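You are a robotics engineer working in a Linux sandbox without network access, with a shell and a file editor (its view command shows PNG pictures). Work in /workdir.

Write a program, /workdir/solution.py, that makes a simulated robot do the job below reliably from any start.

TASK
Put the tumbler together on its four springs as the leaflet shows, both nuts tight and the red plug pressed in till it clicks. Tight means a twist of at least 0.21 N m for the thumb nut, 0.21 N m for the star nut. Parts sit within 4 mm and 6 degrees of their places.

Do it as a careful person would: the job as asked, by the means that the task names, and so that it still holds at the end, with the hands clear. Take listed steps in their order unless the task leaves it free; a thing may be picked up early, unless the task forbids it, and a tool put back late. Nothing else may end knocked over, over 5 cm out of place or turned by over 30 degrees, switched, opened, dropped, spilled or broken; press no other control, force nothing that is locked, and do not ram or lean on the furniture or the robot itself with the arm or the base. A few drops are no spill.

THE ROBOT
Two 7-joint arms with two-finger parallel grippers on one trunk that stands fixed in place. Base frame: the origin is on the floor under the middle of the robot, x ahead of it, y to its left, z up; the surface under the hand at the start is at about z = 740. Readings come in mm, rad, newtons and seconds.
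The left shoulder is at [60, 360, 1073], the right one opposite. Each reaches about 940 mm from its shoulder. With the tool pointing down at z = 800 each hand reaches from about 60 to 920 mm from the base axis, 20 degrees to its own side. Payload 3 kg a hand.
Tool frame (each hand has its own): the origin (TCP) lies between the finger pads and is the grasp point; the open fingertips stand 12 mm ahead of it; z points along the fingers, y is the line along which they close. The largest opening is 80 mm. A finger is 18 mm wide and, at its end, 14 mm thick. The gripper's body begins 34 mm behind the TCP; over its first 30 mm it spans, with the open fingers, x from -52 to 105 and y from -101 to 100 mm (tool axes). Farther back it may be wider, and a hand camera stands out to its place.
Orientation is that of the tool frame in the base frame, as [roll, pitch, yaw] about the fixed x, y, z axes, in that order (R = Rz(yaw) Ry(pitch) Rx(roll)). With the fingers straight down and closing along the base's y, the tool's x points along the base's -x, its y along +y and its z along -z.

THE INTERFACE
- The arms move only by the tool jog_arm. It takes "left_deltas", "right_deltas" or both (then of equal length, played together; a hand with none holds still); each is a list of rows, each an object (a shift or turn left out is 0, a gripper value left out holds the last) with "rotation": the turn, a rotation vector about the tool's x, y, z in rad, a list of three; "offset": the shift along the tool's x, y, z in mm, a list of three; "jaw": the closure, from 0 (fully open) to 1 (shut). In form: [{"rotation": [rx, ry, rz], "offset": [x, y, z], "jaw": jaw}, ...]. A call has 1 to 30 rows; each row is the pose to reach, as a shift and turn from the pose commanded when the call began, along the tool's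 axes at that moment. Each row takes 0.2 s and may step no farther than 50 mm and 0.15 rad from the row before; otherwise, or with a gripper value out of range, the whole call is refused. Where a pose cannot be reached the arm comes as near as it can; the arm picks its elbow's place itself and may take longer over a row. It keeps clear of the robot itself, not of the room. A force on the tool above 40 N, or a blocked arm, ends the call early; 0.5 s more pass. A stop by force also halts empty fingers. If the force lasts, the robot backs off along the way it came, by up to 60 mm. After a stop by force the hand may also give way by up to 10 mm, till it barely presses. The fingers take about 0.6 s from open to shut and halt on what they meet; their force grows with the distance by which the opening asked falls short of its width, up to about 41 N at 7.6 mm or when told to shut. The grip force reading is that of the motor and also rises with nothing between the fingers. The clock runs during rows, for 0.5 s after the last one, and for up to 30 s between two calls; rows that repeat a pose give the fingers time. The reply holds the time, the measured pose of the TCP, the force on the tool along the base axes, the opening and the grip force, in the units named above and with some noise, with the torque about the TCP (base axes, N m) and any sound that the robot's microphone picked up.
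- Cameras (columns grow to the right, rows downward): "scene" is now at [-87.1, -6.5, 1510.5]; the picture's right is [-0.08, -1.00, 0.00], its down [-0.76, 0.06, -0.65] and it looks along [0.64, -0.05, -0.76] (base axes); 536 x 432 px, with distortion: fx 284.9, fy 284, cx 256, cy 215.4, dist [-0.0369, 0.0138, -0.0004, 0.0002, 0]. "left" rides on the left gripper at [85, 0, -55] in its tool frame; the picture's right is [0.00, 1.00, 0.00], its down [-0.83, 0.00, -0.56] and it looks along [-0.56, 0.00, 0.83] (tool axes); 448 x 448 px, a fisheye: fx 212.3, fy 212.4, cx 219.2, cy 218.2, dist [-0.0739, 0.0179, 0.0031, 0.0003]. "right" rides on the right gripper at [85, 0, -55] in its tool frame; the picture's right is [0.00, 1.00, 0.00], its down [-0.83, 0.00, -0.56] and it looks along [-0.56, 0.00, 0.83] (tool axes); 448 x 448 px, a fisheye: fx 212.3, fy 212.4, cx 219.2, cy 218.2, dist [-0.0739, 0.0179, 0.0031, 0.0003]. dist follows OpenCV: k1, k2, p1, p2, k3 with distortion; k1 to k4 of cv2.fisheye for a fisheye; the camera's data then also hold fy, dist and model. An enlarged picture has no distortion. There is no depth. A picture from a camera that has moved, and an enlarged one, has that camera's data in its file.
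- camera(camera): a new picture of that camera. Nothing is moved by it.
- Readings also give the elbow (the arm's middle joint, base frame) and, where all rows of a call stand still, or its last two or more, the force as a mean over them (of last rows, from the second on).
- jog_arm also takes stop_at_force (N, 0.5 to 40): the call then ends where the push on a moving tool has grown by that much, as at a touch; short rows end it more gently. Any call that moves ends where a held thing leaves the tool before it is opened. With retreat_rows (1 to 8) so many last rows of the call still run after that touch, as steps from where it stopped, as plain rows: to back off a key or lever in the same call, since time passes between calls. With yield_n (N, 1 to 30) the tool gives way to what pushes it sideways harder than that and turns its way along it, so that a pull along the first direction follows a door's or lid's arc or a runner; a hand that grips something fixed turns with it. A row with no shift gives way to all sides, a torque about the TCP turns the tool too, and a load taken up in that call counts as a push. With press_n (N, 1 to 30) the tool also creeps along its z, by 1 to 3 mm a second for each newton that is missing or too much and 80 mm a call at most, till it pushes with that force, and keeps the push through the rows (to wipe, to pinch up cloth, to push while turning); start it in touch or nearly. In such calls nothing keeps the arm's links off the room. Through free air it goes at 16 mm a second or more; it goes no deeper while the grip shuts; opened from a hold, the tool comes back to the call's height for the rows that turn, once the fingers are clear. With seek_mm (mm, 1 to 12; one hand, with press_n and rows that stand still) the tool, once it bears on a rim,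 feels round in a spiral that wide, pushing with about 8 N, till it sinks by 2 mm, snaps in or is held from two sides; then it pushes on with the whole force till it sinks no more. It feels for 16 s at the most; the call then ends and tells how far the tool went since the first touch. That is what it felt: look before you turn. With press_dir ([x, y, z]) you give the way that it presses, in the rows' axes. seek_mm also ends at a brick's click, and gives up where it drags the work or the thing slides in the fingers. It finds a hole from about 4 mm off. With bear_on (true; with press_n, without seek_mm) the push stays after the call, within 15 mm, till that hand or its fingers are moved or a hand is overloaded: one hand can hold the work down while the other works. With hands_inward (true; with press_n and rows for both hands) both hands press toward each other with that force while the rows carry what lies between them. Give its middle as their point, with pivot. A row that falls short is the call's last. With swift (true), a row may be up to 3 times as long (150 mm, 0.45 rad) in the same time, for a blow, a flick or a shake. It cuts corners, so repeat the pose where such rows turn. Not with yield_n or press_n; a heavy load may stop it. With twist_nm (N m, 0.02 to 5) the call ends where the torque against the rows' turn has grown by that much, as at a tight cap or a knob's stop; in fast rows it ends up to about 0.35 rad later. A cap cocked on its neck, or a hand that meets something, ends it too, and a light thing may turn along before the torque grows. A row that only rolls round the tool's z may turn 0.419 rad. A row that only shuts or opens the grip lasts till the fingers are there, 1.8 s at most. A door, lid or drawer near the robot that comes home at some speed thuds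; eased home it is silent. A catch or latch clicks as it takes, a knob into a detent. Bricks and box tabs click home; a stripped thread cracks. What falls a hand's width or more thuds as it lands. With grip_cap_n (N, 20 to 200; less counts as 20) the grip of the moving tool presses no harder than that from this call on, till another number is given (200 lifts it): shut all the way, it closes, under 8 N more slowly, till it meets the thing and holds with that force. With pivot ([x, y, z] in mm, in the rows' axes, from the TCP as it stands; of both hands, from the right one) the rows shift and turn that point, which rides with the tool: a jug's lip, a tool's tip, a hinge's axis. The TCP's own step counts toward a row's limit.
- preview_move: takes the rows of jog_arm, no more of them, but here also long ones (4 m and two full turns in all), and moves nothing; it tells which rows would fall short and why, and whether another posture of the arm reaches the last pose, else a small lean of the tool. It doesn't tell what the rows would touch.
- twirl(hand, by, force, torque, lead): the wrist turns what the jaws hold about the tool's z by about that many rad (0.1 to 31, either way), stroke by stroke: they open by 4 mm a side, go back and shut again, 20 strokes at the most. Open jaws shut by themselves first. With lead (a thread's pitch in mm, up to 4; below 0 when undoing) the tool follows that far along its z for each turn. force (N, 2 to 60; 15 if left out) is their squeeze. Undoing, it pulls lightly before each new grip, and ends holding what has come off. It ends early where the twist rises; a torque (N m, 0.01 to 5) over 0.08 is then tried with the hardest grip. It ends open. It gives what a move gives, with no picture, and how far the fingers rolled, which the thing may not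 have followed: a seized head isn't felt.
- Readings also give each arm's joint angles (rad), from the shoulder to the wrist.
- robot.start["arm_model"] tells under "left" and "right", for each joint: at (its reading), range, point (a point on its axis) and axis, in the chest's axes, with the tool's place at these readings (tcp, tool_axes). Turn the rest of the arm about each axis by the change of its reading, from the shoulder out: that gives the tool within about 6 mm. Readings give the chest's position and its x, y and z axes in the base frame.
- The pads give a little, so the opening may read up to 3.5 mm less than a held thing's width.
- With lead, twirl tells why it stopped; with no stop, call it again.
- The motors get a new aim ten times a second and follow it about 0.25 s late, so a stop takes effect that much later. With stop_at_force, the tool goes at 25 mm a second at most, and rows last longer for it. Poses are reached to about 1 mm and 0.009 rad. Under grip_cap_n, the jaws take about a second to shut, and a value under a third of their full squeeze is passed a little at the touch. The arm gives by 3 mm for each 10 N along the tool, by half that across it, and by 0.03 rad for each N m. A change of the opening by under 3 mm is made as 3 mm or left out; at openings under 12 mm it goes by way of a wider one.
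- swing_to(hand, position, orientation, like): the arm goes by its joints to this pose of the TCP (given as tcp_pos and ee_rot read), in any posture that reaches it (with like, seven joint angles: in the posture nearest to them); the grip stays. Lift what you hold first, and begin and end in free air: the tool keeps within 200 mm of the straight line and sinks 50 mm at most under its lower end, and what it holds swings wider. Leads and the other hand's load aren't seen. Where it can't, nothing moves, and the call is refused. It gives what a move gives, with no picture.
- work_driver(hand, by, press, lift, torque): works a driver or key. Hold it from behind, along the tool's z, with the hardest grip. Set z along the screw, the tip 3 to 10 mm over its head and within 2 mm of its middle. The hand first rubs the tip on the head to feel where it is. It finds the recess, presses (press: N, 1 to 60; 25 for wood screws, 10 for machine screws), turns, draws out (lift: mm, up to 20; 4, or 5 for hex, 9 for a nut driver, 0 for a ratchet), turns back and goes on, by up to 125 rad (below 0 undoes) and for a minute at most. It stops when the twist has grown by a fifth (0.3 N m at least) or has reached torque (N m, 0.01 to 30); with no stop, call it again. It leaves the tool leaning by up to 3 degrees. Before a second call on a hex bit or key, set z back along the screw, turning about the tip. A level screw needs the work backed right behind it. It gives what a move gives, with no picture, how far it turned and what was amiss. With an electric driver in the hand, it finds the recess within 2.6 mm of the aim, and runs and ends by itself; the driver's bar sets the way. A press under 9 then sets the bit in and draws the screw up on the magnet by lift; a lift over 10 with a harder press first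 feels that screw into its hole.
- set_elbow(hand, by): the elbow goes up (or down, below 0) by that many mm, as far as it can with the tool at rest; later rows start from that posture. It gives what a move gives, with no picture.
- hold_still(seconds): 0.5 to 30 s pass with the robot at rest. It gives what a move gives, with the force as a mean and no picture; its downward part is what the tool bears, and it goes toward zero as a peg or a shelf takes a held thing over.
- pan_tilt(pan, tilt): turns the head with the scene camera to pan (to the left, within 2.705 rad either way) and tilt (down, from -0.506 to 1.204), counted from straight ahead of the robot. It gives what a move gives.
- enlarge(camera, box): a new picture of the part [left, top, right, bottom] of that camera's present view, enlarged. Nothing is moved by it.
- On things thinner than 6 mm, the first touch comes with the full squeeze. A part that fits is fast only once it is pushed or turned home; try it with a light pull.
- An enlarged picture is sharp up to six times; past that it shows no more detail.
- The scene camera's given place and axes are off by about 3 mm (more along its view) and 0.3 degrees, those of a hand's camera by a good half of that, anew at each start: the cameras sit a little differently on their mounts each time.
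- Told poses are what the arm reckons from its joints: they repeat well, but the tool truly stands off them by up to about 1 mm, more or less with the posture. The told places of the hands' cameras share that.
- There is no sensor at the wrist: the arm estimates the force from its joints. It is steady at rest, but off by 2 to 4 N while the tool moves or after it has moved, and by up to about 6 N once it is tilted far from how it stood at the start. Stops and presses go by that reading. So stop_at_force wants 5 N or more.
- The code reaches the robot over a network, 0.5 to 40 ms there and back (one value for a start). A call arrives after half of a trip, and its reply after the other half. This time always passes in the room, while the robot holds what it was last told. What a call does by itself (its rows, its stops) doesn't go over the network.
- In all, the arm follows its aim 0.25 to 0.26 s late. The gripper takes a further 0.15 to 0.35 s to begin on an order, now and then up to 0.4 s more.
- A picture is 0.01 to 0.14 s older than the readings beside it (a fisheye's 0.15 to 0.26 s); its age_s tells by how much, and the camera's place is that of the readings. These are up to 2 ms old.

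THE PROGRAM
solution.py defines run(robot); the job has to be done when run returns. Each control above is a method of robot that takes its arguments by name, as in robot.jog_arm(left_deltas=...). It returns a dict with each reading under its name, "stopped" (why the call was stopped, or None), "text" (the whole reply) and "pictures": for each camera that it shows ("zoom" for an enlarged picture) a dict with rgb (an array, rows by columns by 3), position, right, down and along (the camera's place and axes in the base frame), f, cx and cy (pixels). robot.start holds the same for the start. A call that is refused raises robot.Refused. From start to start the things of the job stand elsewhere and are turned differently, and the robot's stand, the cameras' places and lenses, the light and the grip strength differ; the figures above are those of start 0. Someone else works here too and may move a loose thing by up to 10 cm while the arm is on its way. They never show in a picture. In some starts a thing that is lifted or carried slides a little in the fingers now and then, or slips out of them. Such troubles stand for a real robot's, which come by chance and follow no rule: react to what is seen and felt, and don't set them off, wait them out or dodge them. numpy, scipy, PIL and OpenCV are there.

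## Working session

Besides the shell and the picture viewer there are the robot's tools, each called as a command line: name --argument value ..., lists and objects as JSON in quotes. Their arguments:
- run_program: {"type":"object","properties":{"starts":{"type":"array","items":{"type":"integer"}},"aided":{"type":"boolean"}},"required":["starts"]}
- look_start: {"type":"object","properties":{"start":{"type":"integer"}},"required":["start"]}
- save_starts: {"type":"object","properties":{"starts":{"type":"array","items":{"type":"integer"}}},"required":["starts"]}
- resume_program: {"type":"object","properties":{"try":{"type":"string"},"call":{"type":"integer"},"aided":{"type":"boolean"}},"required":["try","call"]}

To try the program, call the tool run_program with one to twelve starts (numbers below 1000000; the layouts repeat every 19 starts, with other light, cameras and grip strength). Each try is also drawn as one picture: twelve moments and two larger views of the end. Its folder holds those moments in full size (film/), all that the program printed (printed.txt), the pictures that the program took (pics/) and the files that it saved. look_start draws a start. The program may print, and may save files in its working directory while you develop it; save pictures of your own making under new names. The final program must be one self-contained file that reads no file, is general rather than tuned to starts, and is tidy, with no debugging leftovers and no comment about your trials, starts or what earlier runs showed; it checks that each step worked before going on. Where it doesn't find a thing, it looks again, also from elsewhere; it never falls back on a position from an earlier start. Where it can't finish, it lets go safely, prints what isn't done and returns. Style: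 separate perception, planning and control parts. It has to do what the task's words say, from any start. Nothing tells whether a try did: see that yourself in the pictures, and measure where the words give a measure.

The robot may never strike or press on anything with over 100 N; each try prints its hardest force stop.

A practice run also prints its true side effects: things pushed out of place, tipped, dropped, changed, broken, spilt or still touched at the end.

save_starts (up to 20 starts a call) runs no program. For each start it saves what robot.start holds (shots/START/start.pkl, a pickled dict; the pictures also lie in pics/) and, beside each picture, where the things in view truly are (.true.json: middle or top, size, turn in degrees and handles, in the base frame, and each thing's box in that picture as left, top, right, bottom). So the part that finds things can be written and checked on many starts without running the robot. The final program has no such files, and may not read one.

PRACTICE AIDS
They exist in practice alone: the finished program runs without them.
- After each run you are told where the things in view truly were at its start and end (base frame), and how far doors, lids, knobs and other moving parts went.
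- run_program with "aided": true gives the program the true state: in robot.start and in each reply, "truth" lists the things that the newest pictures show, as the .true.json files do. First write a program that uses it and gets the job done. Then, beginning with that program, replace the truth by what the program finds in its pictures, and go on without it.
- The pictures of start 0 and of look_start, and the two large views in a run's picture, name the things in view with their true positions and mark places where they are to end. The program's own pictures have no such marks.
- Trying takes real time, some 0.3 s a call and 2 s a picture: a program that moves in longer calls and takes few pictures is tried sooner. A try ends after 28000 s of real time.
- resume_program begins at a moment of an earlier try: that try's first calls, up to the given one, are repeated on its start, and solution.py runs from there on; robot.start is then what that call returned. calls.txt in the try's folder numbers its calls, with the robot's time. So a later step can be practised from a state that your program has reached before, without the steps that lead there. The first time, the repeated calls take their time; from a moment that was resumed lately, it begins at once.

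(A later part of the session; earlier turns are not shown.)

View /tmp/a.png

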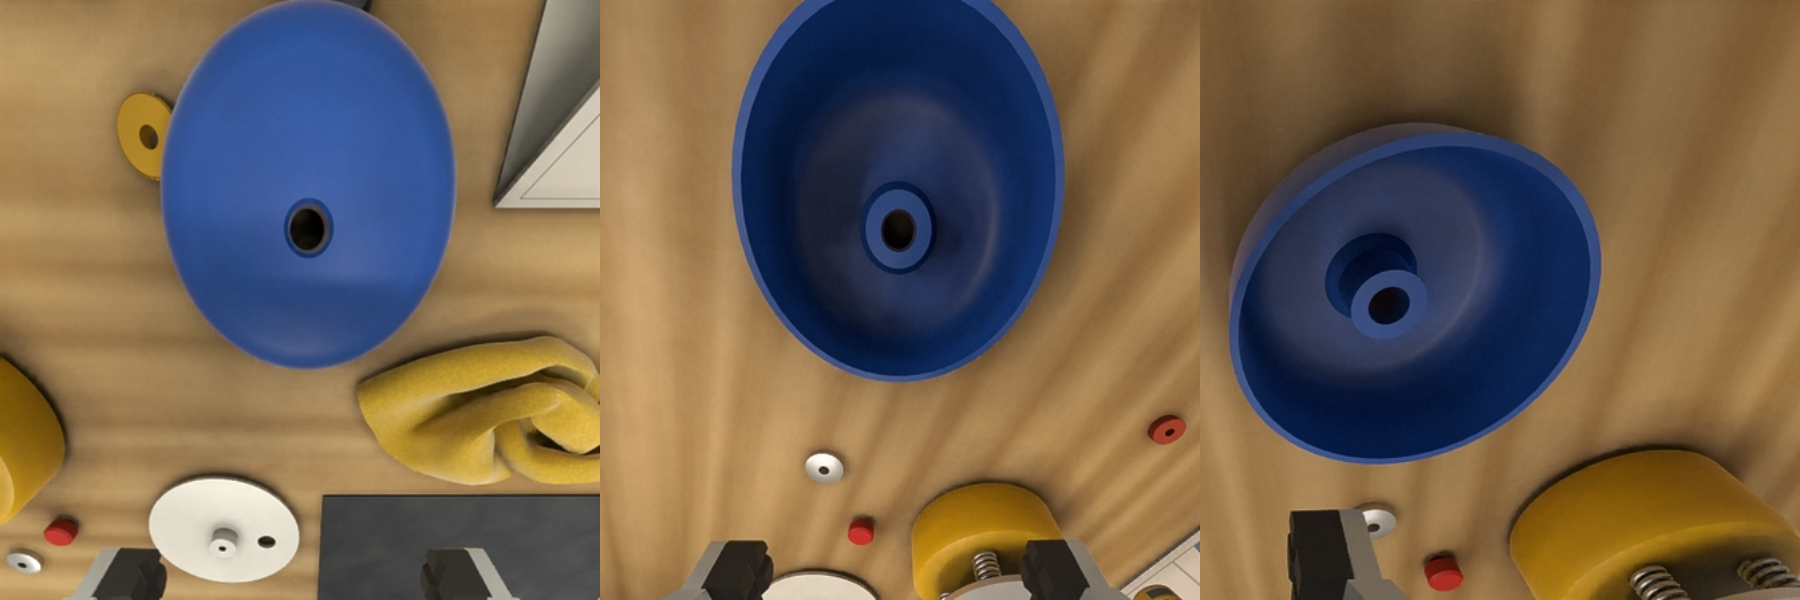

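```bash
cd /workdir; ls; wc -l src/*.py dev/*.py; cat src/a_head.py
```

```text
dev
pics
runs
shots
solution.py
src
start0
   190 src/a_head.py
   299 src/b_perception.py
   312 src/c_planning.py
   180 src/d_control.py
   427 src/e_job.py
     6 dev/build.py
    63 dev/c1.py
   104 dev/debug.py
    29 dev/e1.py
    34 dev/e10.py
    15 dev/e11.py
    45 dev/e2.py
    35 dev/e3.py
    40 dev/e4.py
    57 dev/e5.py
    37 dev/e6.py
    10 dev/e7.py
    10 dev/e8.py
    48 dev/e9.py
     4 dev/ed.py
    37 dev/fit0.py
    10 dev/ld.py
   106 dev/lib0.py
    15 dev/mont.py
    15 dev/moved.py
    15 dev/offline.py
    16 dev/old.py
    18 dev/p1.py
    32 dev/p2.py
    45 dev/p3.py
    18 dev/rect.py
     5 dev/sh.py
    22 dev/slides.py
  1408 dev/sol.py
    24 dev/sv.py
    26 dev/t1.py
    36 dev/t2.py
    36 dev/t3.py
    37 dev/t4.py
    23 dev/t5.py
  3889 total
"""Puts the vibratory tumbler together, in the order that its leaflet shows.

The file has five parts: the parts list, perception, planning, control and the job itself.
Lengths are in mm, angles in rad. A pose is [x, y, z, roll, pitch, yaw]. A part's frame has its
origin in the middle of its foot. A hand's frame has its origin at the TCP, z toward the wrist,
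y along the jaws' travel and x away from the camera: with no roll or pitch the fingers point down.
"""
import itertools
from dataclasses import dataclass

import cv2
import numpy as np
from scipy import ndimage, optimize
from scipy.spatial.transform import Rotation


class Mishap(Exception):
    """A step went wrong in a way that a fresh look may mend."""


class Failure(Exception):
    """The job cannot be finished."""


def pose_at(x=0.0, y=0.0, z=0.0, roll=0.0, pitch=0.0, yaw=0.0):
    return np.array([x, y, z, roll, pitch, yaw], float)


def axes_of(pose):
    return Rotation.from_euler("xyz", pose[..., 3:]).as_matrix()


def place(pose, points):
    """Points of the pose's own frame, in the frame that the pose is given in."""
    return np.asarray(points, float) @ axes_of(pose).T + pose[:3]


def compose(outer, inner):
    angles = Rotation.from_matrix(axes_of(outer) @ axes_of(inner)).as_euler("xyz")
    angles[2] = nearest_angle(angles[2], outer[5] + inner[5])
    return np.r_[place(outer, inner[:3]), angles]


def invert(pose):
    axes = axes_of(pose).T
    return np.r_[-axes @ pose[:3], Rotation.from_matrix(axes).as_euler("xyz")]


def raised(pose, by):
    return pose + pose_at(z=by)


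def at_height(pose, z):
    return raised(pose, z - pose[2])


def heading(angle):
    return np.array([np.cos(angle), np.sin(angle)])


def apart(a, b):
    """The level distance between two places."""
    return float(np.hypot(a[0] - b[0], a[1] - b[1]))


def nearest_angle(angle, to, period=2 * np.pi):
    return angle + period * np.round((to - angle) / period)


# ---------------------------------------------------------------------------------------------
# The parts list
# ---------------------------------------------------------------------------------------------
# An edge takes the camera's place in the part's frame and gives points and their tangents.

def ring(radius, z, at=(0, 0), count=40, lobes=0.0):
    """A level circle that is seen all round; lobes is the depth of a six-fold ripple."""
    angles = np.linspace(0, 2 * np.pi, count, endpoint=False)

    def curve(a):
        r = radius + lobes * np.cos(6 * a)
        return np.c_[at[0] + r * np.cos(a), at[1] + r * np.sin(a), np.full(count, z)]

    traced = curve(angles), curve(angles + 0.01) - curve(angles - 0.01)
    return lambda eye: traced


def arc(radius, z, count=20):
    """The side of a low circle that faces the camera; it is hidden from straight above."""
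    def trace(eye):
        shown = count if np.hypot(*eye[:2]) > radius + 15 else 0
        a = np.arctan2(eye[1], eye[0]) + np.linspace(-1.2, 1.2, shown)
        return np.c_[radius * np.cos(a), radius * np.sin(a), np.full(shown, z)], np.c_[-np.sin(a), np.cos(a), 0 * a]
    return trace


def flanks(low, high, at=(0, 0), count=8):
    """The two outlines of a round wall between the circles low and high, each (radius, z)."""
    def trace(eye):
        shown = count if apart(eye, at) > high[0] + 15 else 0
        toward = np.arctan2(eye[1] - at[1], eye[0] - at[0])
        ends = np.array([[[*(at + radius * heading(toward + side)), z] for radius, z in (low, high)]
                         for side in (np.pi / 2, -np.pi / 2)])
        return (np.linspace(ends[:, 0], ends[:, 1], shown).reshape(-1, 3),
                np.tile(ends[:, 1] - ends[:, 0], (shown, 1)))
    return trace


@dataclass(frozen=True, eq=False)
class Part:
    name: str
    bulk: tuple            # (radius, top) of the cylinders that enclose it, the widest first
    edges: tuple           # what a camera sees of it from above
    face: tuple            # (radius, z) of a circle on which its colour shows
    tint: tuple            # log red/green, green/blue and brightness there, less the table's
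    grip_z: float = 0.0    # the TCP above its foot
    grip_width: float = 0.0
    grip_aside: float = 0.0
    squeeze: float = 200.0
    dome: float = 0.0      # how far its top bulges above its wall
    period: float = 0.0    # the turn after which it looks the same; 0 if it is round

    @property
    def radius(self):
        return self.bulk[0][0]

    @property
    def wall(self):
        """The top of the wall that the fingers take."""
        return self.height - self.dome

    @property
    def height(self):
        return self.bulk[-1][1]


PEGS = [42 * heading(np.pi / 4 + k * np.pi / 2) for k in range(4)]
PEG_TOP = 73.0
FILLER = (40.0, 0.0)
ROD_TOP = 112.0

BASE = Part("base", ((70, 60),),
            (ring(67.5, 58.5, count=60), *(ring(3.5, PEG_TOP, at, 16) for at in PEGS)),
            face=(58, 60), tint=(0.03, 0.8, 0.3), period=np.pi / 2)
SPRING = Part("spring", ((9.5, 30.5),),
              (ring(9.3, 30), ring(6.9, 30), flanks((9.4, 2), (9.4, 29)), arc(9.4, 1)),
              face=(8.3, 22), tint=(-0.16, -0.31, -0.05), grip_z=29, grip_width=19, squeeze=20)
PLATE = Part("plate", ((58, 14), (8, 45), (4, ROD_TOP)),
             (ring(58.1, 14.2, count=80), flanks((3, 75), (3, 110))),
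             face=(40, 14), tint=(-0.2, -0.35, 0.3), grip_z=100, grip_width=6)
BOWL = Part("bowl", ((68.5, 60),),
            (ring(68.2, 59.8, count=60), ring(64.6, 59.8, count=60), ring(16.2, 34.8), ring(8.7, 34.8)),
            face=(40, 20), tint=(-0.55, -0.92, -0.7), grip_z=63, grip_width=4.5, grip_aside=66.4)
CLAMP_WASHER = Part("clamp washer", ((16, 9),), (ring(4.6, 8.5), ring(16.1, 6)),
                    face=(10, 8), tint=(-0.19, -0.34, 0.3), grip_z=13.7, grip_width=30, squeeze=20, dome=3)
THUMB_NUT = Part("thumb nut", ((15, 14),), (ring(4.4, 13.8), ring(14.6, 13.4), arc(15, 4)),
                 face=(9, 14), tint=(0.05, 0.66, -0.03), grip_z=18, grip_width=30, squeeze=20)
LID = Part("lid", ((71, 10), (13, 23.5)),
           (ring(71, 9.5, count=60), ring(12.8, 22.5), ring(3.4, 23.4, count=20), ring(8.7, 9.5, FILLER)),
           face=(58, 9), tint=(-0.2, -0.36, 0.45), grip_z=22.5, grip_width=25.5, period=2 * np.pi)
RUBBER_WASHER = Part("rubber washer", ((12, 8),), (ring(3.6, 8.3), ring(12, 7.7), arc(12, 0.5)),
                     face=(8, 8), tint=(0.55, -0.06, -0.57), grip_z=13.7, grip_width=22, squeeze=20)
STAR_NUT = Part("star nut", ((16, 19),), (ring(15, 18.5, count=72, lobes=1.0),),
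                face=(9, 19), tint=(-0.18, -0.33, -0.82), grip_z=20, grip_width=31, squeeze=20,
                period=np.pi / 3)
PLUG = Part("plug", ((12.5, 18),), (ring(12.2, 17.7), flanks((12.5, 7), (12.5, 17)), arc(12.5, 6)),
            face=(6, 18), tint=(0.92, -0.24, -0.72), grip_z=20, grip_width=24)

PEG = Part("peg", ((6.5, PEG_TOP),), (ring(3.5, PEG_TOP, count=24),), face=(0, PEG_TOP), tint=(0, 0, 0))
ROD_EDGES = (ring(2.2, ROD_TOP, count=24), ring(3, ROD_TOP - 1, count=24))
FILLER_EDGES = (ring(8.7, 9.5),)
PLATE_UNDERSIDE = (ring(58.1, 9, count=60),
                   *(edge for at in PEGS for edge in (flanks((6, 9), (6, 5), at, 4), flanks((6, 5), (3.3, 0), at, 5),
                                                      ring(3.3, 0, at, 8))))
LABEL_Z, LABEL_TURN = 25.0, -np.pi / 2   # the label's middle on the base's wall, seen from the filler's side


@dataclass(eq=False)
class Thing:
    """A part and where it is."""
    part: Part
    pose: np.ndarray


# The leaflet's steps: each part with its seat in the base's frame.
STEPS = (*(Thing(SPRING, pose_at(*at, 60)) for at in PEGS), Thing(PLATE, pose_at(z=80.5)), Thing(BOWL, pose_at(z=95)),
         Thing(CLAMP_WASHER, pose_at(z=130)), Thing(THUMB_NUT, pose_at(z=139)), Thing(LID, pose_at(z=149.8)),
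         Thing(RUBBER_WASHER, pose_at(z=172.5)), Thing(STAR_NUT, pose_at(z=181)), Thing(PLUG, pose_at(*FILLER, 153)))
TURN_OF = {step.part: k for k, step in enumerate(STEPS)}     # the last step that takes such a part
```

```bash
cd /workdir; cat src/b_perception.py
```

```text
# ---------------------------------------------------------------------------------------------
# Perception
# ---------------------------------------------------------------------------------------------

CELL = 2.0
GRID = np.stack(np.meshgrid(np.arange(220, 1060, CELL), np.arange(-660, 660, CELL), indexing="ij"), -1)
LOW, TALLEST = 35.0, 270.0
TINT_SPREAD = np.array([0.25, 0.45, 0.8])
WORST_MISMATCH = 2.2


def cells_of(points):
    index = np.round((points[..., :2] - GRID[0, 0]) / CELL).astype(int)
    return tuple(np.clip(index[..., k], 0, GRID.shape[k] - 1) for k in (0, 1))


def distances_from(centre):
    return np.hypot(GRID[..., 0] - centre[0], GRID[..., 1] - centre[1])


def sample(image, pixels, order=1):
    return ndimage.map_coordinates(image, [pixels[..., 1], pixels[..., 0]], order=order)


@dataclass
class Mount:
    """Where a camera sits in its hand's frame. The rows of axes are right, down and along."""
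    origin: np.ndarray
    axes: np.ndarray

    def adjusted(self, change):
        return Mount(self.origin + change[:3], self.axes @ Rotation.from_rotvec(change[3:]).as_matrix().T)


class View:
    """A picture, with the pose of the hand whose camera took it."""

    def __init__(self, picture, hand, mount):
        self.picture, self.hand, self.mount = picture, hand, mount
        self.origin = place(hand, mount.origin)
        self.axes = mount.axes @ axes_of(hand).T
        self._gradients = {}
        self._tints = None

    def project(self, points):
        lens = self.picture
        x, y, z = np.moveaxis((np.asarray(points, float) - self.origin) @ self.axes.T, -1, 0)
        if lens.get("model") == "fisheye":
            off_axis = np.hypot(x, y) + 1e-9
            angle = np.arctan2(off_axis, z)
            gain = angle * np.polyval([*lens["dist"][::-1], 1], angle ** 2) / off_axis
        else:
            gain = 1 / np.maximum(z, 1e-3)
        return np.stack([lens["f"] * gain * x + lens["cx"], lens.get("fy", lens["f"]) * gain * y + lens["cy"]], -1)

    def scale(self, point):
        """Pixels per mm at this point."""
        return float(np.linalg.norm(self.project(point + self.axes[0]) - self.project(point)))

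    def slant(self, point):
        """The angle between the vertical and the line of sight to this point."""
        return float(np.arctan2(apart(self.origin, point), self.origin[2] - point[2]))

    @property
    def tints(self):
        """Log red/green, green/blue and green: a change of light only shifts these."""
        if self._tints is None:
            logs = np.log(cv2.GaussianBlur(self.picture["rgb"].astype(np.float32), (0, 0), 0.7) + 4)
            self._tints = np.dstack([logs[..., 0] - logs[..., 1], logs[..., 1] - logs[..., 2], logs[..., 1]])
        return self._tints

    def tints_at(self, points):
        """The tints of those of the points that lie in the picture."""
        pixels = np.round(self.project(points)).astype(int).reshape(-1, 2)
        pixels = pixels[((pixels >= 0) & (pixels < self.tints.shape[1::-1])).all(1)]
        return self.tints[pixels[:, 1], pixels[:, 0]]

    def support(self, points, tangents, blur):
        """How plainly, from 0 to 1, the picture has an edge along the tangent at each point."""
        blur = round(max(blur, 0.8), 1)
        if blur not in self._gradients:
            image = self.picture["rgb"].astype(np.float32)
            image = cv2.GaussianBlur(image / image.mean(), (0, 0), blur) * 1.25 * blur
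            gx, gy = cv2.Sobel(image, -1, 1, 0, ksize=1), cv2.Sobel(image, -1, 0, 1, ksize=1)
            self._gradients[blur] = (gx * gx - gy * gy).mean(2), 2 * (gx * gy).mean(2)
        pixels = self.project(points)
        tx, ty = np.moveaxis(self.project(points + 0.01 * tangents) - pixels, -1, 0)
        straight, diagonal = (sample(image, pixels) for image in self._gradients[blur])
        energy = (straight * (ty * ty - tx * tx) - 2 * diagonal * tx * ty) / (tx * tx + ty * ty + 1e-18)
        contrast = np.sqrt(np.maximum(energy, 0))
        return contrast / (contrast + 0.12)


def trace(edges, pose, eye):
    """The points and tangents of a part's edges at this pose, as they show from the eye."""
    axes = axes_of(pose)
    traced = [edge((eye - pose[:3]) @ axes) for edge in edges]
    points, tangents = (np.vstack(arrays) @ axes.T for arrays in zip(*traced))
    return points + pose[:3], tangents


def best_on_grid(views, edges, centre, offsets, blur):
    """The pose, among the centre plus all combinations of offsets, that the views support best."""
    shifts = np.array(list(itertools.product(*offsets[:3])))
    best = centre, -1.0
    for turn in itertools.product(*offsets[3:]):
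        pose = centre + np.r_[0, 0, 0, turn]
        scores = np.zeros(len(shifts))
        for view in views:
            points, tangents = trace(edges, pose, view.origin)
            scores += view.support(points + shifts[:, None], tangents, blur * view.scale(centre[:3])).mean(1)
        if scores.max() / len(views) > best[1]:
            best = pose + np.r_[shifts[scores.argmax()], 0, 0, 0], float(scores.max() / len(views))
    return best


def fit(views, edges, guess, span, coarse=0.8, fine=0.25):
    """Searches within span of the guess for the pose at which the edges show. Gives pose and score.

    coarse and fine are the blur, in mm, of the first search and of the last refinement.
    """
    lever = np.linalg.norm(trace(edges, pose_at(), np.array([1.0, 0, 1]))[0], axis=1).mean()
    unit = np.r_[np.ones(3), np.full(3, 1 / lever)]
    counts = np.ceil(span / (1.2 * coarse * unit)).astype(int)
    pose, score = best_on_grid(views, edges, guess,
                               [np.linspace(-s, s, 2 * n + 1) for s, n in zip(span, counts)], coarse)
    for blur, step in ((coarse, coarse / 2), (2 * fine, fine), (fine, fine / 2), (fine, fine / 6)):
        offsets = [np.array([0, -step, step]) * u if s else [0.0] for s, u in zip(span, unit)]
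        for _ in range(8):
            previous = pose
            pose, score = best_on_grid(views, edges, pose, offsets, min(blur, coarse))
            if np.allclose(pose, previous) or (np.abs(pose - guess) > 1.2 * span + 1e-9).any():
                break
    return pose, score


def locate(views, part, guess, reach, coarse=0.8):
    """Finds an upright part at the guess's height. A part that is not round may have any turn."""
    if part.radius > 40:
        guess = fit(views, part.edges[:1], guess, pose_at(reach, reach), max(coarse, reach / 15))[0]
        reach = 3.0
    return fit(views, part.edges, guess, pose_at(reach, reach, yaw=part.period / 2), coarse)


def circle(centre, radius, count=32):
    return ring(radius, 0, count=count)(None)[0] + centre[:3]


def tint_error(view, part, pose, table_tint):
    """How far the colour at this pose is from the part's; up to about 1 for the part itself."""
    seen = view.tints_at(circle(raised(pose, part.face[1]), part.face[0]))
    if len(seen) < 8:
        return np.inf
    return float(np.linalg.norm((np.median(seen, 0) - table_tint - part.tint) / TINT_SPREAD))


def table_tint(view, table):
    """The table's colour: the commonest one in front of the robot."""
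    spots = GRID[60:280:3, 180:480:3].reshape(-1, 2)
    seen = view.tints_at(np.c_[spots, np.full(len(spots), table)])
    tint = np.median(seen, 0)
    return np.median(seen[np.abs(seen - tint)[:, :2].max(1) < 0.15], 0)


def bare_table(view, tint):
    """The pixels that show nothing but the table."""
    hue = tint[:2] / np.linalg.norm(tint[:2])
    strength = view.tints[..., :2] @ hue / np.linalg.norm(tint[:2])
    stray = view.tints[..., :2] @ [hue[1], -hue[0]]
    shade = view.tints[..., 2] - tint[2]
    mask = (strength > 0.55) & (strength < 1.6) & (np.abs(stray) < 0.11) & (shade > -1.1) & (shade < 0.4)
    labels, _ = ndimage.label(ndimage.binary_erosion(mask, np.ones((3, 3))))
    return (np.bincount(labels.ravel()) > 600)[labels] & (labels > 0)


def carve(views, tints, table):
    """The height above the table up to which each cell may be taken: no view sees the table through it."""
    masks = [bare_table(view, tint).astype(np.uint8) for view, tint in zip(views, tints)]
    heights = np.zeros(GRID.shape[:2], np.float32)
    taken = np.ones(GRID.shape[:2], bool)
    for z in np.arange(5, TALLEST, 10):
        points = np.c_[GRID[taken], np.full(taken.sum(), table + z)]
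        taken[taken] = ~np.any([sample(mask, view.project(points), 0) for view, mask in zip(views, masks)], 0)
        heights[taken] = z + 10
    return trimmed(heights)


def trimmed(heights):
    """Carving leaves a peak over every wide thing. Those in front are taken down; a leaflet behind leans back."""
    rows, beyond = np.arange(len(heights))[:, None], 2 * len(heights)
    before = CELL * (rows - np.maximum.accumulate(np.where(heights > 0, -beyond, rows), 0))
    behind = CELL * (np.minimum.accumulate(np.where(heights > 0, beyond, rows)[::-1], 0)[::-1] - rows)
    wide, in_front = before + behind > 170, GRID[..., 0] + behind < 780
    peak = 1.5 * CELL * ndimage.distance_transform_edt(heights > 0)
    slope = np.minimum(1.95 * before, TALLEST)
    return np.select([ndimage.maximum_filter(wide & in_front, 9), wide & (before < 150), wide],
                     [np.minimum(heights, LOW), slope, heights],
                     np.clip(heights - peak, np.minimum(heights, LOW), None)).astype(np.float32)


def footprints(heights):
    """The middle and the radius of every round spot that stands on the table."""
    inside = ndimage.distance_transform_edt(ndimage.binary_fill_holes(heights > 0) & ~wide_gaps(heights)) * CELL
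    smooth = ndimage.gaussian_filter(inside, 1.0)
    peaks = (smooth == ndimage.maximum_filter(smooth, 11)) & (inside > 3.5) & (inside < 95)
    return list(zip(GRID[peaks], inside[peaks]))


def wide_gaps(heights):
    labels, _ = ndimage.label(heights == 0)
    return (np.bincount(labels.ravel()) > 150)[labels] & (labels > 0)


def mismatch(views, tints, part, pose, radius):
    """How badly a footprint of this radius suits the part, and the part's pose there."""
    size_error = abs(radius - part.radius) / (4 + 0.12 * part.radius)
    if size_error > 2.5:
        return np.inf, pose
    steepest = sorted(zip(views, tints), key=lambda sight: sight[0].slant(pose))[:3]

    def colour_error(at):
        return np.median([tint_error(view, part, at, tint) for view, tint in steepest])

    if colour_error(pose) > 2.5:
        return np.inf, pose
    pose, score = locate([view for view, _ in steepest], part, pose, 4 + 0.1 * part.radius, coarse=1.5)
    return colour_error(pose) + 0.3 * size_error + 4 * (0.6 - score), pose


def identify(views, tints, spots, wanted, doubted):
    """Shares the footprints out among the wanted (part, height of its foot); None where none suits.

    The doubted things did not stand a closer look, and are taken only for want of better ones.
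    """
    suits = {(part, z): [mismatch(views, tints, part, pose_at(*centre, z), radius) for centre, radius in spots]
             for part, z in set(wanted)}
    costs = np.array([[min(cost, WORST_MISMATCH) for cost, _ in suits[kind]] for kind in wanted])
    for thing in doubted:
        meant = np.outer([part is thing.part for part, _ in wanted], [apart(thing.pose, at) < 15 for at, _ in spots])
        costs[meant] += 0.7 * (WORST_MISMATCH - costs[meant])
    found = [None] * len(wanted)
    for k, spot in zip(*optimize.linear_sum_assignment(costs)):
        if costs[k, spot] < WORST_MISMATCH:
            found[k] = Thing(wanted[k][0], suits[wanted[k]][spot][1])
    return found


def erase(heights, thing):
    """Takes a known part's own trace out of the carved heights."""
    distance = distances_from(thing.pose)
    labels, _ = ndimage.label(heights > 0)
    own = np.isin(labels, labels[distance < thing.part.radius]) & (labels > 0)
    alone = own.any() and distance[own].max() < thing.part.radius + 35
    heights[own if alone else distance < thing.part.radius + 8] = 0


def filler_side(views, tints, base):
    """The base's yaw, counted toward the side on which the lid's filler hole belongs.

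    The pegs leave four choices, and the label on the wall tells them apart.
    """
    yellowness = []
    for yaw in base[5] + np.arange(4) * np.pi / 2:
        seen = []
        for view, tint in zip(views, tints):
            for angle in yaw + LABEL_TURN + np.linspace(-0.4, 0.4, 9):
                point = np.r_[base[:2] + BASE.radius * heading(angle), base[2] + LABEL_Z]
                sight = (view.origin - point) / np.linalg.norm(view.origin - point)
                if sight[:2] @ heading(angle) > 0.15:
                    seen += [colour[1] - tint[1] for colour in view.tints_at(point)]
        yellowness.append(np.percentile(seen, 75) if seen else 0.1)
    return nearest_angle(base[5] + np.argmin(yellowness) * np.pi / 2, 0.0)


def calibrate(views, base):
    """The camera's true mount and the base's pose, from views of the pegs at several turns of the hand."""
    sightings = []
    for view in views:
        near = fit([view], BASE.edges[1:], base, pose_at(8, 8, yaw=0.06))[0]
        near = fit([view], BASE.edges[1:], near, pose_at(2, 2, 4, yaw=0.01))[0]
        for at in PEGS:
            peg, score = fit([view], PEG.edges, compose(near, pose_at(*at)), pose_at(0.8, 0.8), 0.5)
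            if score > 0.3:
                sightings.append((view, at, view.project(raised(peg, PEG_TOP)[:3]), view.scale(peg[:3])))
    if len(sightings) < 2 * len(views):
        return None

    def solved(change):
        return views[0].mount.adjusted(change[:6]), base + pose_at(*change[6:8], yaw=change[8])

    def errors(change):
        mount, pose = solved(change)
        misses = [(View(view.picture, view.hand, mount).project(place(pose, [*at, PEG_TOP])) - pixel) / scale
                  for view, at, pixel, scale in sightings]
        return np.r_[np.ravel(misses) / 0.2, change[:3] / 3, change[3:6] / 0.004]

    return solved(optimize.least_squares(errors, np.zeros(9), loss="soft_l1", x_scale="jac").x)
```

```bash
cd /workdir; cat src/c_planning.py
```

```text
# ---------------------------------------------------------------------------------------------
# Planning
# ---------------------------------------------------------------------------------------------

UP = np.array([0.0, 0.0, 1.0])
SIDES = {"left": 1, "right": -1}
SHOULDERS = {side: np.array([60.0, 360.0 * sign, 1073.0]) for side, sign in SIDES.items()}
FULL_STRETCH = 714.0             # from the shoulder to the middle of the wrist
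WRIST_RANGE = (-3.648, 2.077)    # of the last joint
WIDEST_OPENING = 80.0
SWIVEL = 0.2                     # how far the elbow may be from the top of its circle in tight places
MARGINS = (0, 2, 4, 8, 14, 24)
YAWS = np.radians(np.arange(-300, 300, 5.0))
# Ways to take a part: the hand's roll and pitch, and how far the TCP stands ahead of, beside and above its
# usual place. Where it stands beside, the jaws open wider and one of them sweeps the part in.
UPRIGHT = ((0.0, 0.0, 0.0, 0.0, 0.0),)
PITCHES = np.radians([0, -8, 8, -16, 16, -22, 24, -28, 32, 40])
LEANING = tuple(itertools.product(np.radians([0, -5, 5]), PITCHES, (0.0, -5.0, 5.0), (0.0,), (0.0,)))
SWEEPING = tuple(itertools.product((0.0,), PITCHES, (0.0, -5.0, 5.0), (-12.0, 12.0, -22.0, 22.0), (0.0,)))
BY_THE_TOP = tuple(way[:4] + (7.0,) for way in LEANING)


def wrist_of(side, poses):
    up = axes_of(poses)[..., 2]
    flange = poses[..., :3] + 207 * up
    return flange + 88 * unit(square_to(up, SHOULDERS[side] - flange))


def stretch(side, poses):
    return np.linalg.norm(wrist_of(side, poses) - SHOULDERS[side], axis=-1)


def bearing(side, poses):
    return np.arctan2(poses[..., 1] - SHOULDERS[side][1], poses[..., 0] - SHOULDERS[side][0])


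def yaw_with(side, pose, wrist_angle):
    """The hand's yaw at this place and angle of the last joint."""
    return bearing(side, pose) + SIDES[side] * wrist_angle


def wrist_allows(side, poses):
    angle = SIDES[side] * (poses[..., 5] - bearing(side, poses))
    slack = 0.2 + np.abs(poses[..., 3:5]).sum(-1)
    return (angle > WRIST_RANGE[0] + slack) & (angle < WRIST_RANGE[1] - slack)


def elbow_up(side, pose, joints):
    """Roughly the joint angles that hold the hand at this pose with the whole arm in one upright plane."""
    toward = bearing(side, pose)
    return [-SIDES[side] * toward, joints[1] * np.cos(joints[2]), 0.0, joints[3], 0.0, joints[5],
            SIDES[side] * (pose[5] - toward)]


def within_reach(side, pose):
    """The pose, drawn toward the shoulder as far as the arm's length demands."""
    pose = pose.copy()
    for _ in range(3):
        pose[:2] -= max(0.0, stretch(side, pose) - FULL_STRETCH) * heading(bearing(side, pose))
    return pose


def box_shell(low, high, step=9.0):
    """Points on the sides and the bottom of a box."""
    points = np.array(list(itertools.product(*(np.linspace(a, b, int(np.ceil((b - a) / step)) + 1)
                                               for a, b in zip(low, high)))))
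    return points[np.isclose(points, low).any(1) | np.isclose(points, high)[:, :2].any(1)]


HAND_BODY = np.vstack([box_shell((-21, -101, 34), (21, 101, 60)), box_shell((-26, -101, 60), (26, 101, 105)),
                       box_shell((28, -19, 43), (52, 19, 80)), box_shell((-35, 20, 105), (35, 92, 150)),
                       box_shell((-100, -14, 48), (-72, 14, 83)), box_shell((-111, -14, 60), (-26, 14, 72)),
                       *(ring(46, z, count=28)(None)[0] for z in range(105, 240, 12))])


def hand_points(opening, load=None):
    """The hand's hull in its own frame, with that of the part that it holds."""
    inner = opening / 2
    finger = np.vstack([box_shell((-9, inner, -12), (9, inner + 14, 5), 5),
                        box_shell((-11, inner, 5), (11, inner + 24, 34), 6)])
    hull = [HAND_BODY, finger, finger * [1, -1, 1]]
    if load is not None:
        hull += [place(load.pose, circle(pose_at(), share * load.part.radius)) for share in (0.1, 0.55, 1.0)]
    return np.vstack(hull)


def unit(vectors):
    return vectors / np.linalg.norm(vectors, axis=-1, keepdims=True)


def square_to(direction, vectors):
    return vectors - direction * np.sum(vectors * direction, -1, keepdims=True)


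def forearm_shell():
    """The wrist and forearm, which bulges inward, as points toward the elbow, along the sixth axis and down."""
    rim = np.array([38, 53, 60])
    along, across = np.array(list(itertools.product([*-rim, *range(-19, 240, 19)],
                                                    [*-rim, *range(-19, 100, 18), *(70 + rim)]))).T
    depths = 60 ** 2 - np.minimum(along, 0) ** 2 - (across - np.clip(across, 0, 70)) ** 2
    return np.c_[along, across, np.sqrt(np.maximum(depths, 0))][depths > -1500]


FOREARM = forearm_shell()


def forearm_points(side, poses, swivel):
    """The forearm's underside, with the elbow swung by swivel from the top of its circle."""
    up = axes_of(poses)[..., 2]
    wrist = wrist_of(side, poses)
    for _ in range(2):
        home, length = unit(SHOULDERS[side] - wrist), np.linalg.norm(SHOULDERS[side] - wrist, axis=-1, keepdims=True)
        rise = unit(square_to(home, UP))
        slope = np.arccos(np.minimum((393 ** 2 + length ** 2 - 327 ** 2) / (2 * 393 * length), 1)) + 0.21
        along = home * np.cos(slope) + (rise * np.cos(swivel) + np.cross(home, rise) * np.sin(swivel)) * np.sin(slope)
        back = unit(square_to(up, along))
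        back *= np.sign(np.sum(back * home, -1, keepdims=True))
        wrist = poses[:, :3] + 207 * up + 88 * back
    across = SIDES[side] * np.cross(up, back)
    down = unit(np.cross(along, across))
    return wrist[:, None] + FOREARM @ np.stack([along, across, down * -np.sign(down[:, 2:])], 1)


def swivel_of(side, pose, elbow):
    home = unit(SHOULDERS[side] - wrist_of(side, pose))
    rise, out = unit(square_to(home, UP)), elbow - SHOULDERS[side]
    return float(np.arctan2(out @ np.cross(home, rise), out @ rise))


class Relief:
    """The tops of everything that a hand must stay clear of."""

    def __init__(self, table, clutter, things):
        self.table = table
        clutter = ndimage.minimum_filter(clutter, 3)     # carving makes everything a cell too wide
        self.tops = np.where(clutter > 0, table + clutter, 0).astype(np.float32)
        for thing in things:
            distance = distances_from(thing.pose)
            for radius, top in thing.part.bulk:
                np.maximum(self.tops, thing.pose[2] + top, out=self.tops, where=distance <= radius + CELL / 2)
        self.grown = {margin: min(margin, 16) + cv2.dilate(
            self.tops, cv2.getStructuringElement(cv2.MORPH_ELLIPSE, (int(2 * margin / CELL) + 1,) * 2))
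            for margin in MARGINS}

    def headroom(self, points, margin):
        return (points[..., 2] - self.grown[margin][cells_of(points)]).min(-1)

    def arm_room(self, side, poses, margin, swivels=(-SWIVEL, SWIVEL)):
        return np.min([self.headroom(forearm_points(side, poses, swivel), margin) for swivel in swivels], 0)

    def lift_needed(self, side, poses, hull):
        """How far each pose has to be raised for the hand and the arm to be well clear."""
        points = hull @ np.swapaxes(axes_of(poses), 1, 2) + poses[:, None, :3]
        room = np.minimum(self.headroom(points, MARGINS[-1]), self.arm_room(side, poses, MARGINS[-1]))
        return np.maximum(0, -np.minimum(room, points[..., 2].min(-1) - self.table - 20))

    def tightness(self, side, poses, hull):
        """From 1 for a pose with room to spare to infinity for one that collides, there or on the way down."""
        points = hull @ np.swapaxes(axes_of(poses), 1, 2) + poses[:, None, :3]
        free = (points[:, :len(HAND_BODY), 2].min(-1) > self.table + 6) & (self.headroom(points, 0) >= 0)
        free[free] = self.arm_room(side, poses[free], 8) >= 0
        tightness = np.full(len(poses), np.inf)
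        for margin in MARGINS[:-1]:
            free[free] = self.headroom(points[free], margin) >= 0
            tightness[free] = 15 / (margin + 1)
        return tightness


class World:
    """What is known of the table: the loose parts, the tumbler so far and the height of all else."""

    def __init__(self, table):
        self.table = table
        self.clutter = np.full(GRID.shape[:2], TALLEST, np.float32)
        self.loose = []
        self.base = None
        self.done = 0            # the number of steps

    def on_base(self, thing):
        return Thing(thing.part, compose(self.base, thing.pose))

    def cover(self):
        """The uppermost of the wide parts, in the base's frame."""
        return [thing for thing in (Thing(BASE, pose_at()), *STEPS[:self.done]) if thing.part.radius > 40][-1]

    def relief(self, without=None, stage=0):
        """The table as it is, or as it will be after more steps."""
        stage = max(stage, self.done)
        things = [thing for thing in self.loose if thing is not without and TURN_OF[thing.part] >= stage]
        if self.base is not None:
            pegs = [Thing(PEG, pose_at(*at)) for at in PEGS]
            things += [self.on_base(thing) for thing in [Thing(BASE, pose_at()), *pegs, *STEPS[:stage]]]
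        return Relief(self.table, self.clutter, things)


def opening_for(part):
    return part.grip_width + (14 if part.grip_width > 10 else 20)


def cruise_height(relief, side, start, goal, hull):
    """The lowest height at which the hand can go straight from above the start to above the goal."""
    z = max(start[2], goal[2])
    count = 2 + int(max(apart(start, goal) / 15, np.abs(goal - start)[3:].max() / 0.12))
    return z + relief.lift_needed(side, np.linspace(at_height(start, z), at_height(goal, z), count), hull).max()


def plan_view(relief, side, now, target, distance, hull, mount):
    """A pose from which the hand's camera looks down on the target, as steeply as can be."""
    poses, costs = [], []
    for short in (0, 30, 70, 120):
        eye = target[:3] + np.r_[-short * heading(bearing(side, target)), distance]
        poses += [np.r_[eye - place(pose_at(yaw=yaw), mount.origin), 0, 0, yaw] for yaw in YAWS[::2]]
        costs += [short / 8] * len(YAWS[::2])
    poses = np.array(poses)
    lifts = relief.lift_needed(side, poses, hull)
    poses[:, 2] += lifts
    costs += lifts / 25 + 0.4 * np.abs(poses[:, 5] - now[5]) + np.maximum(0, stretch(side, poses) - 680) / 25
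    costs[~wrist_allows(side, poses) | (stretch(side, poses) > FULL_STRETCH - 4)] = np.inf
    if np.isinf(costs.min()):
        raise Failure(f"the {side} hand cannot get a view of a part")
    return poses[costs.argmin()]


@dataclass
class Grasp:
    cost: float = np.inf
    side: str = None
    pose: np.ndarray = None
    opening: float = 0.0


def grasp_poses(thing, way):
    """The poses of the hand, one for every yaw, that take the thing in this way; none if a finger would miss."""
    part, (roll, pitch, ahead, aside, above) = thing.part, way
    tip = 12 * np.cos(pitch) + 9 * abs(np.sin(pitch)) + (opening_for(part) / 2 + 10) * abs(np.sin(roll))
    z = max(part.grip_z + above, tip + 1.2)
    bite = z - 12 / np.cos(pitch) + ahead * np.tan(pitch) + part.grip_width / 2 * abs(np.sin(roll))
    return np.array([pose_at(*(thing.pose[:2] + ahead * heading(yaw) + (aside + rim) * heading(yaw + np.pi / 2)),
                             thing.pose[2] + z, roll, pitch, yaw)
                     for yaw in YAWS if bite < part.wall - 2.5
                     for rim in {part.grip_aside, -part.grip_aside}]).reshape(-1, 6)


def plan_grasp(relief, thing, ways, yaws, goal=None):
    """The best grasp with one of the hands; yaws tells for each of these how it is turned now.

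    With a goal, the wrist must also be able to turn the part to it.
    """
    best = Grasp()
    for way, side in itertools.product(ways, yaws):
        opening = min(opening_for(thing.part) + 2 * abs(way[3]), WIDEST_OPENING)
        poses = grasp_poses(thing, way)
        if not len(poses):
            continue
        length = stretch(side, poses)
        costs = (np.abs(way) @ [12, 2, 0.2, 0.1, 0.3] + length / 300 + np.maximum(0, length - 690) / 10
                 + 0.1 * np.abs(poses[:, 5] - yaws[side]))
        usable = wrist_allows(side, poses) & (length < FULL_STRETCH) & (costs + 1 < best.cost)
        if goal is not None:
            landings = poses + (goal - thing.pose)
            landings[:, 5] = nearest_angle(landings[:, 5], yaw_with(side, goal, np.mean(WRIST_RANGE)))
            usable &= wrist_allows(side, landings - pose_at(yaw=0.1)) & wrist_allows(side, landings + pose_at(yaw=0.1))
        if usable.any() and opening / 2 - abs(way[3]) > thing.part.grip_width / 2 + 2.5:
            costs = costs[usable] + relief.tightness(side, poses[usable], hand_points(opening))
            if costs.min() < best.cost:
                best = Grasp(costs.min(), side, poses[usable][costs.argmin()], opening)
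    return best


def ways_for(part):
    """A sweeping finger would topple a tall part."""
    return LEANING + (SWEEPING if part.height < 20 else BY_THE_TOP if part is SPRING else ())


def hand_poses(load, target):
    """The poses of the hand that bring its load to the target, in all the turns that fit there."""
    period = load.part.period if load.part is LID else np.pi / 2 if load.part is PLATE else np.radians(10)
    turns = period * np.arange(-np.ceil(9 / period), np.ceil(9 / period) + 1)
    return np.array([compose(target + pose_at(yaw=turn), invert(load.pose)) for turn in turns])


def plan_mounting(side, now, load, target, across=None):
    """The hand's pose with its load at the target. With across, the jaws close across that direction."""
    poses = hand_poses(load, target)
    costs = 0.3 * np.abs(poses[:, 5] - now[5]) + np.maximum(0, stretch(side, poses) - 620) / 30
    if across is not None:
        costs += 10 * np.abs(np.sin(poses[:, 5] - across))
    costs[~wrist_allows(side, poses) | (stretch(side, poses) > FULL_STRETCH)] = np.inf
    if np.isinf(costs.min()):
        raise Mishap(f"the {side} hand cannot turn the {load.part.name} to its place")
    return poses[costs.argmin()]


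def plan_parking(world, side, now, load, fitters):
    """The hand's pose for putting its load on a free spot, where one of the fitters can take it upright."""
    relief, later = world.relief(), world.relief(stage=TURN_OF[load.part])
    room = CELL * ndimage.distance_transform_edt(relief.tops == 0)[::10, ::10]
    spots = GRID[::10, ::10][(room > load.part.radius + 35) & (GRID[::10, ::10, 0] > 360)]
    hull = hand_points(opening_for(load.part), load)
    for spot in sorted(spots, key=lambda spot: apart(spot, now) + 0.5 * apart(spot, world.base)):
        target = pose_at(*spot, world.table)
        takers = {fitter: 0.0 for fitter in fitters if stretch(fitter, raised(target, 20)) < 670}
        if not takers or apart(spot, world.base) < 150 + load.part.radius:
            continue
        poses = hand_poses(load, target)
        poses = poses[wrist_allows(side, poses) & (stretch(side, poses) < 690)]
        poses = poses[relief.tightness(side, poses, hull) < 2]
        if len(poses) and plan_grasp(later, Thing(load.part, target), UPRIGHT, takers).cost < 4:
            return poses[np.argmin(np.abs(poses[:, 5] - now[5]))]
    raise Failure(f"there is no free spot for the {load.part.name}")
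```

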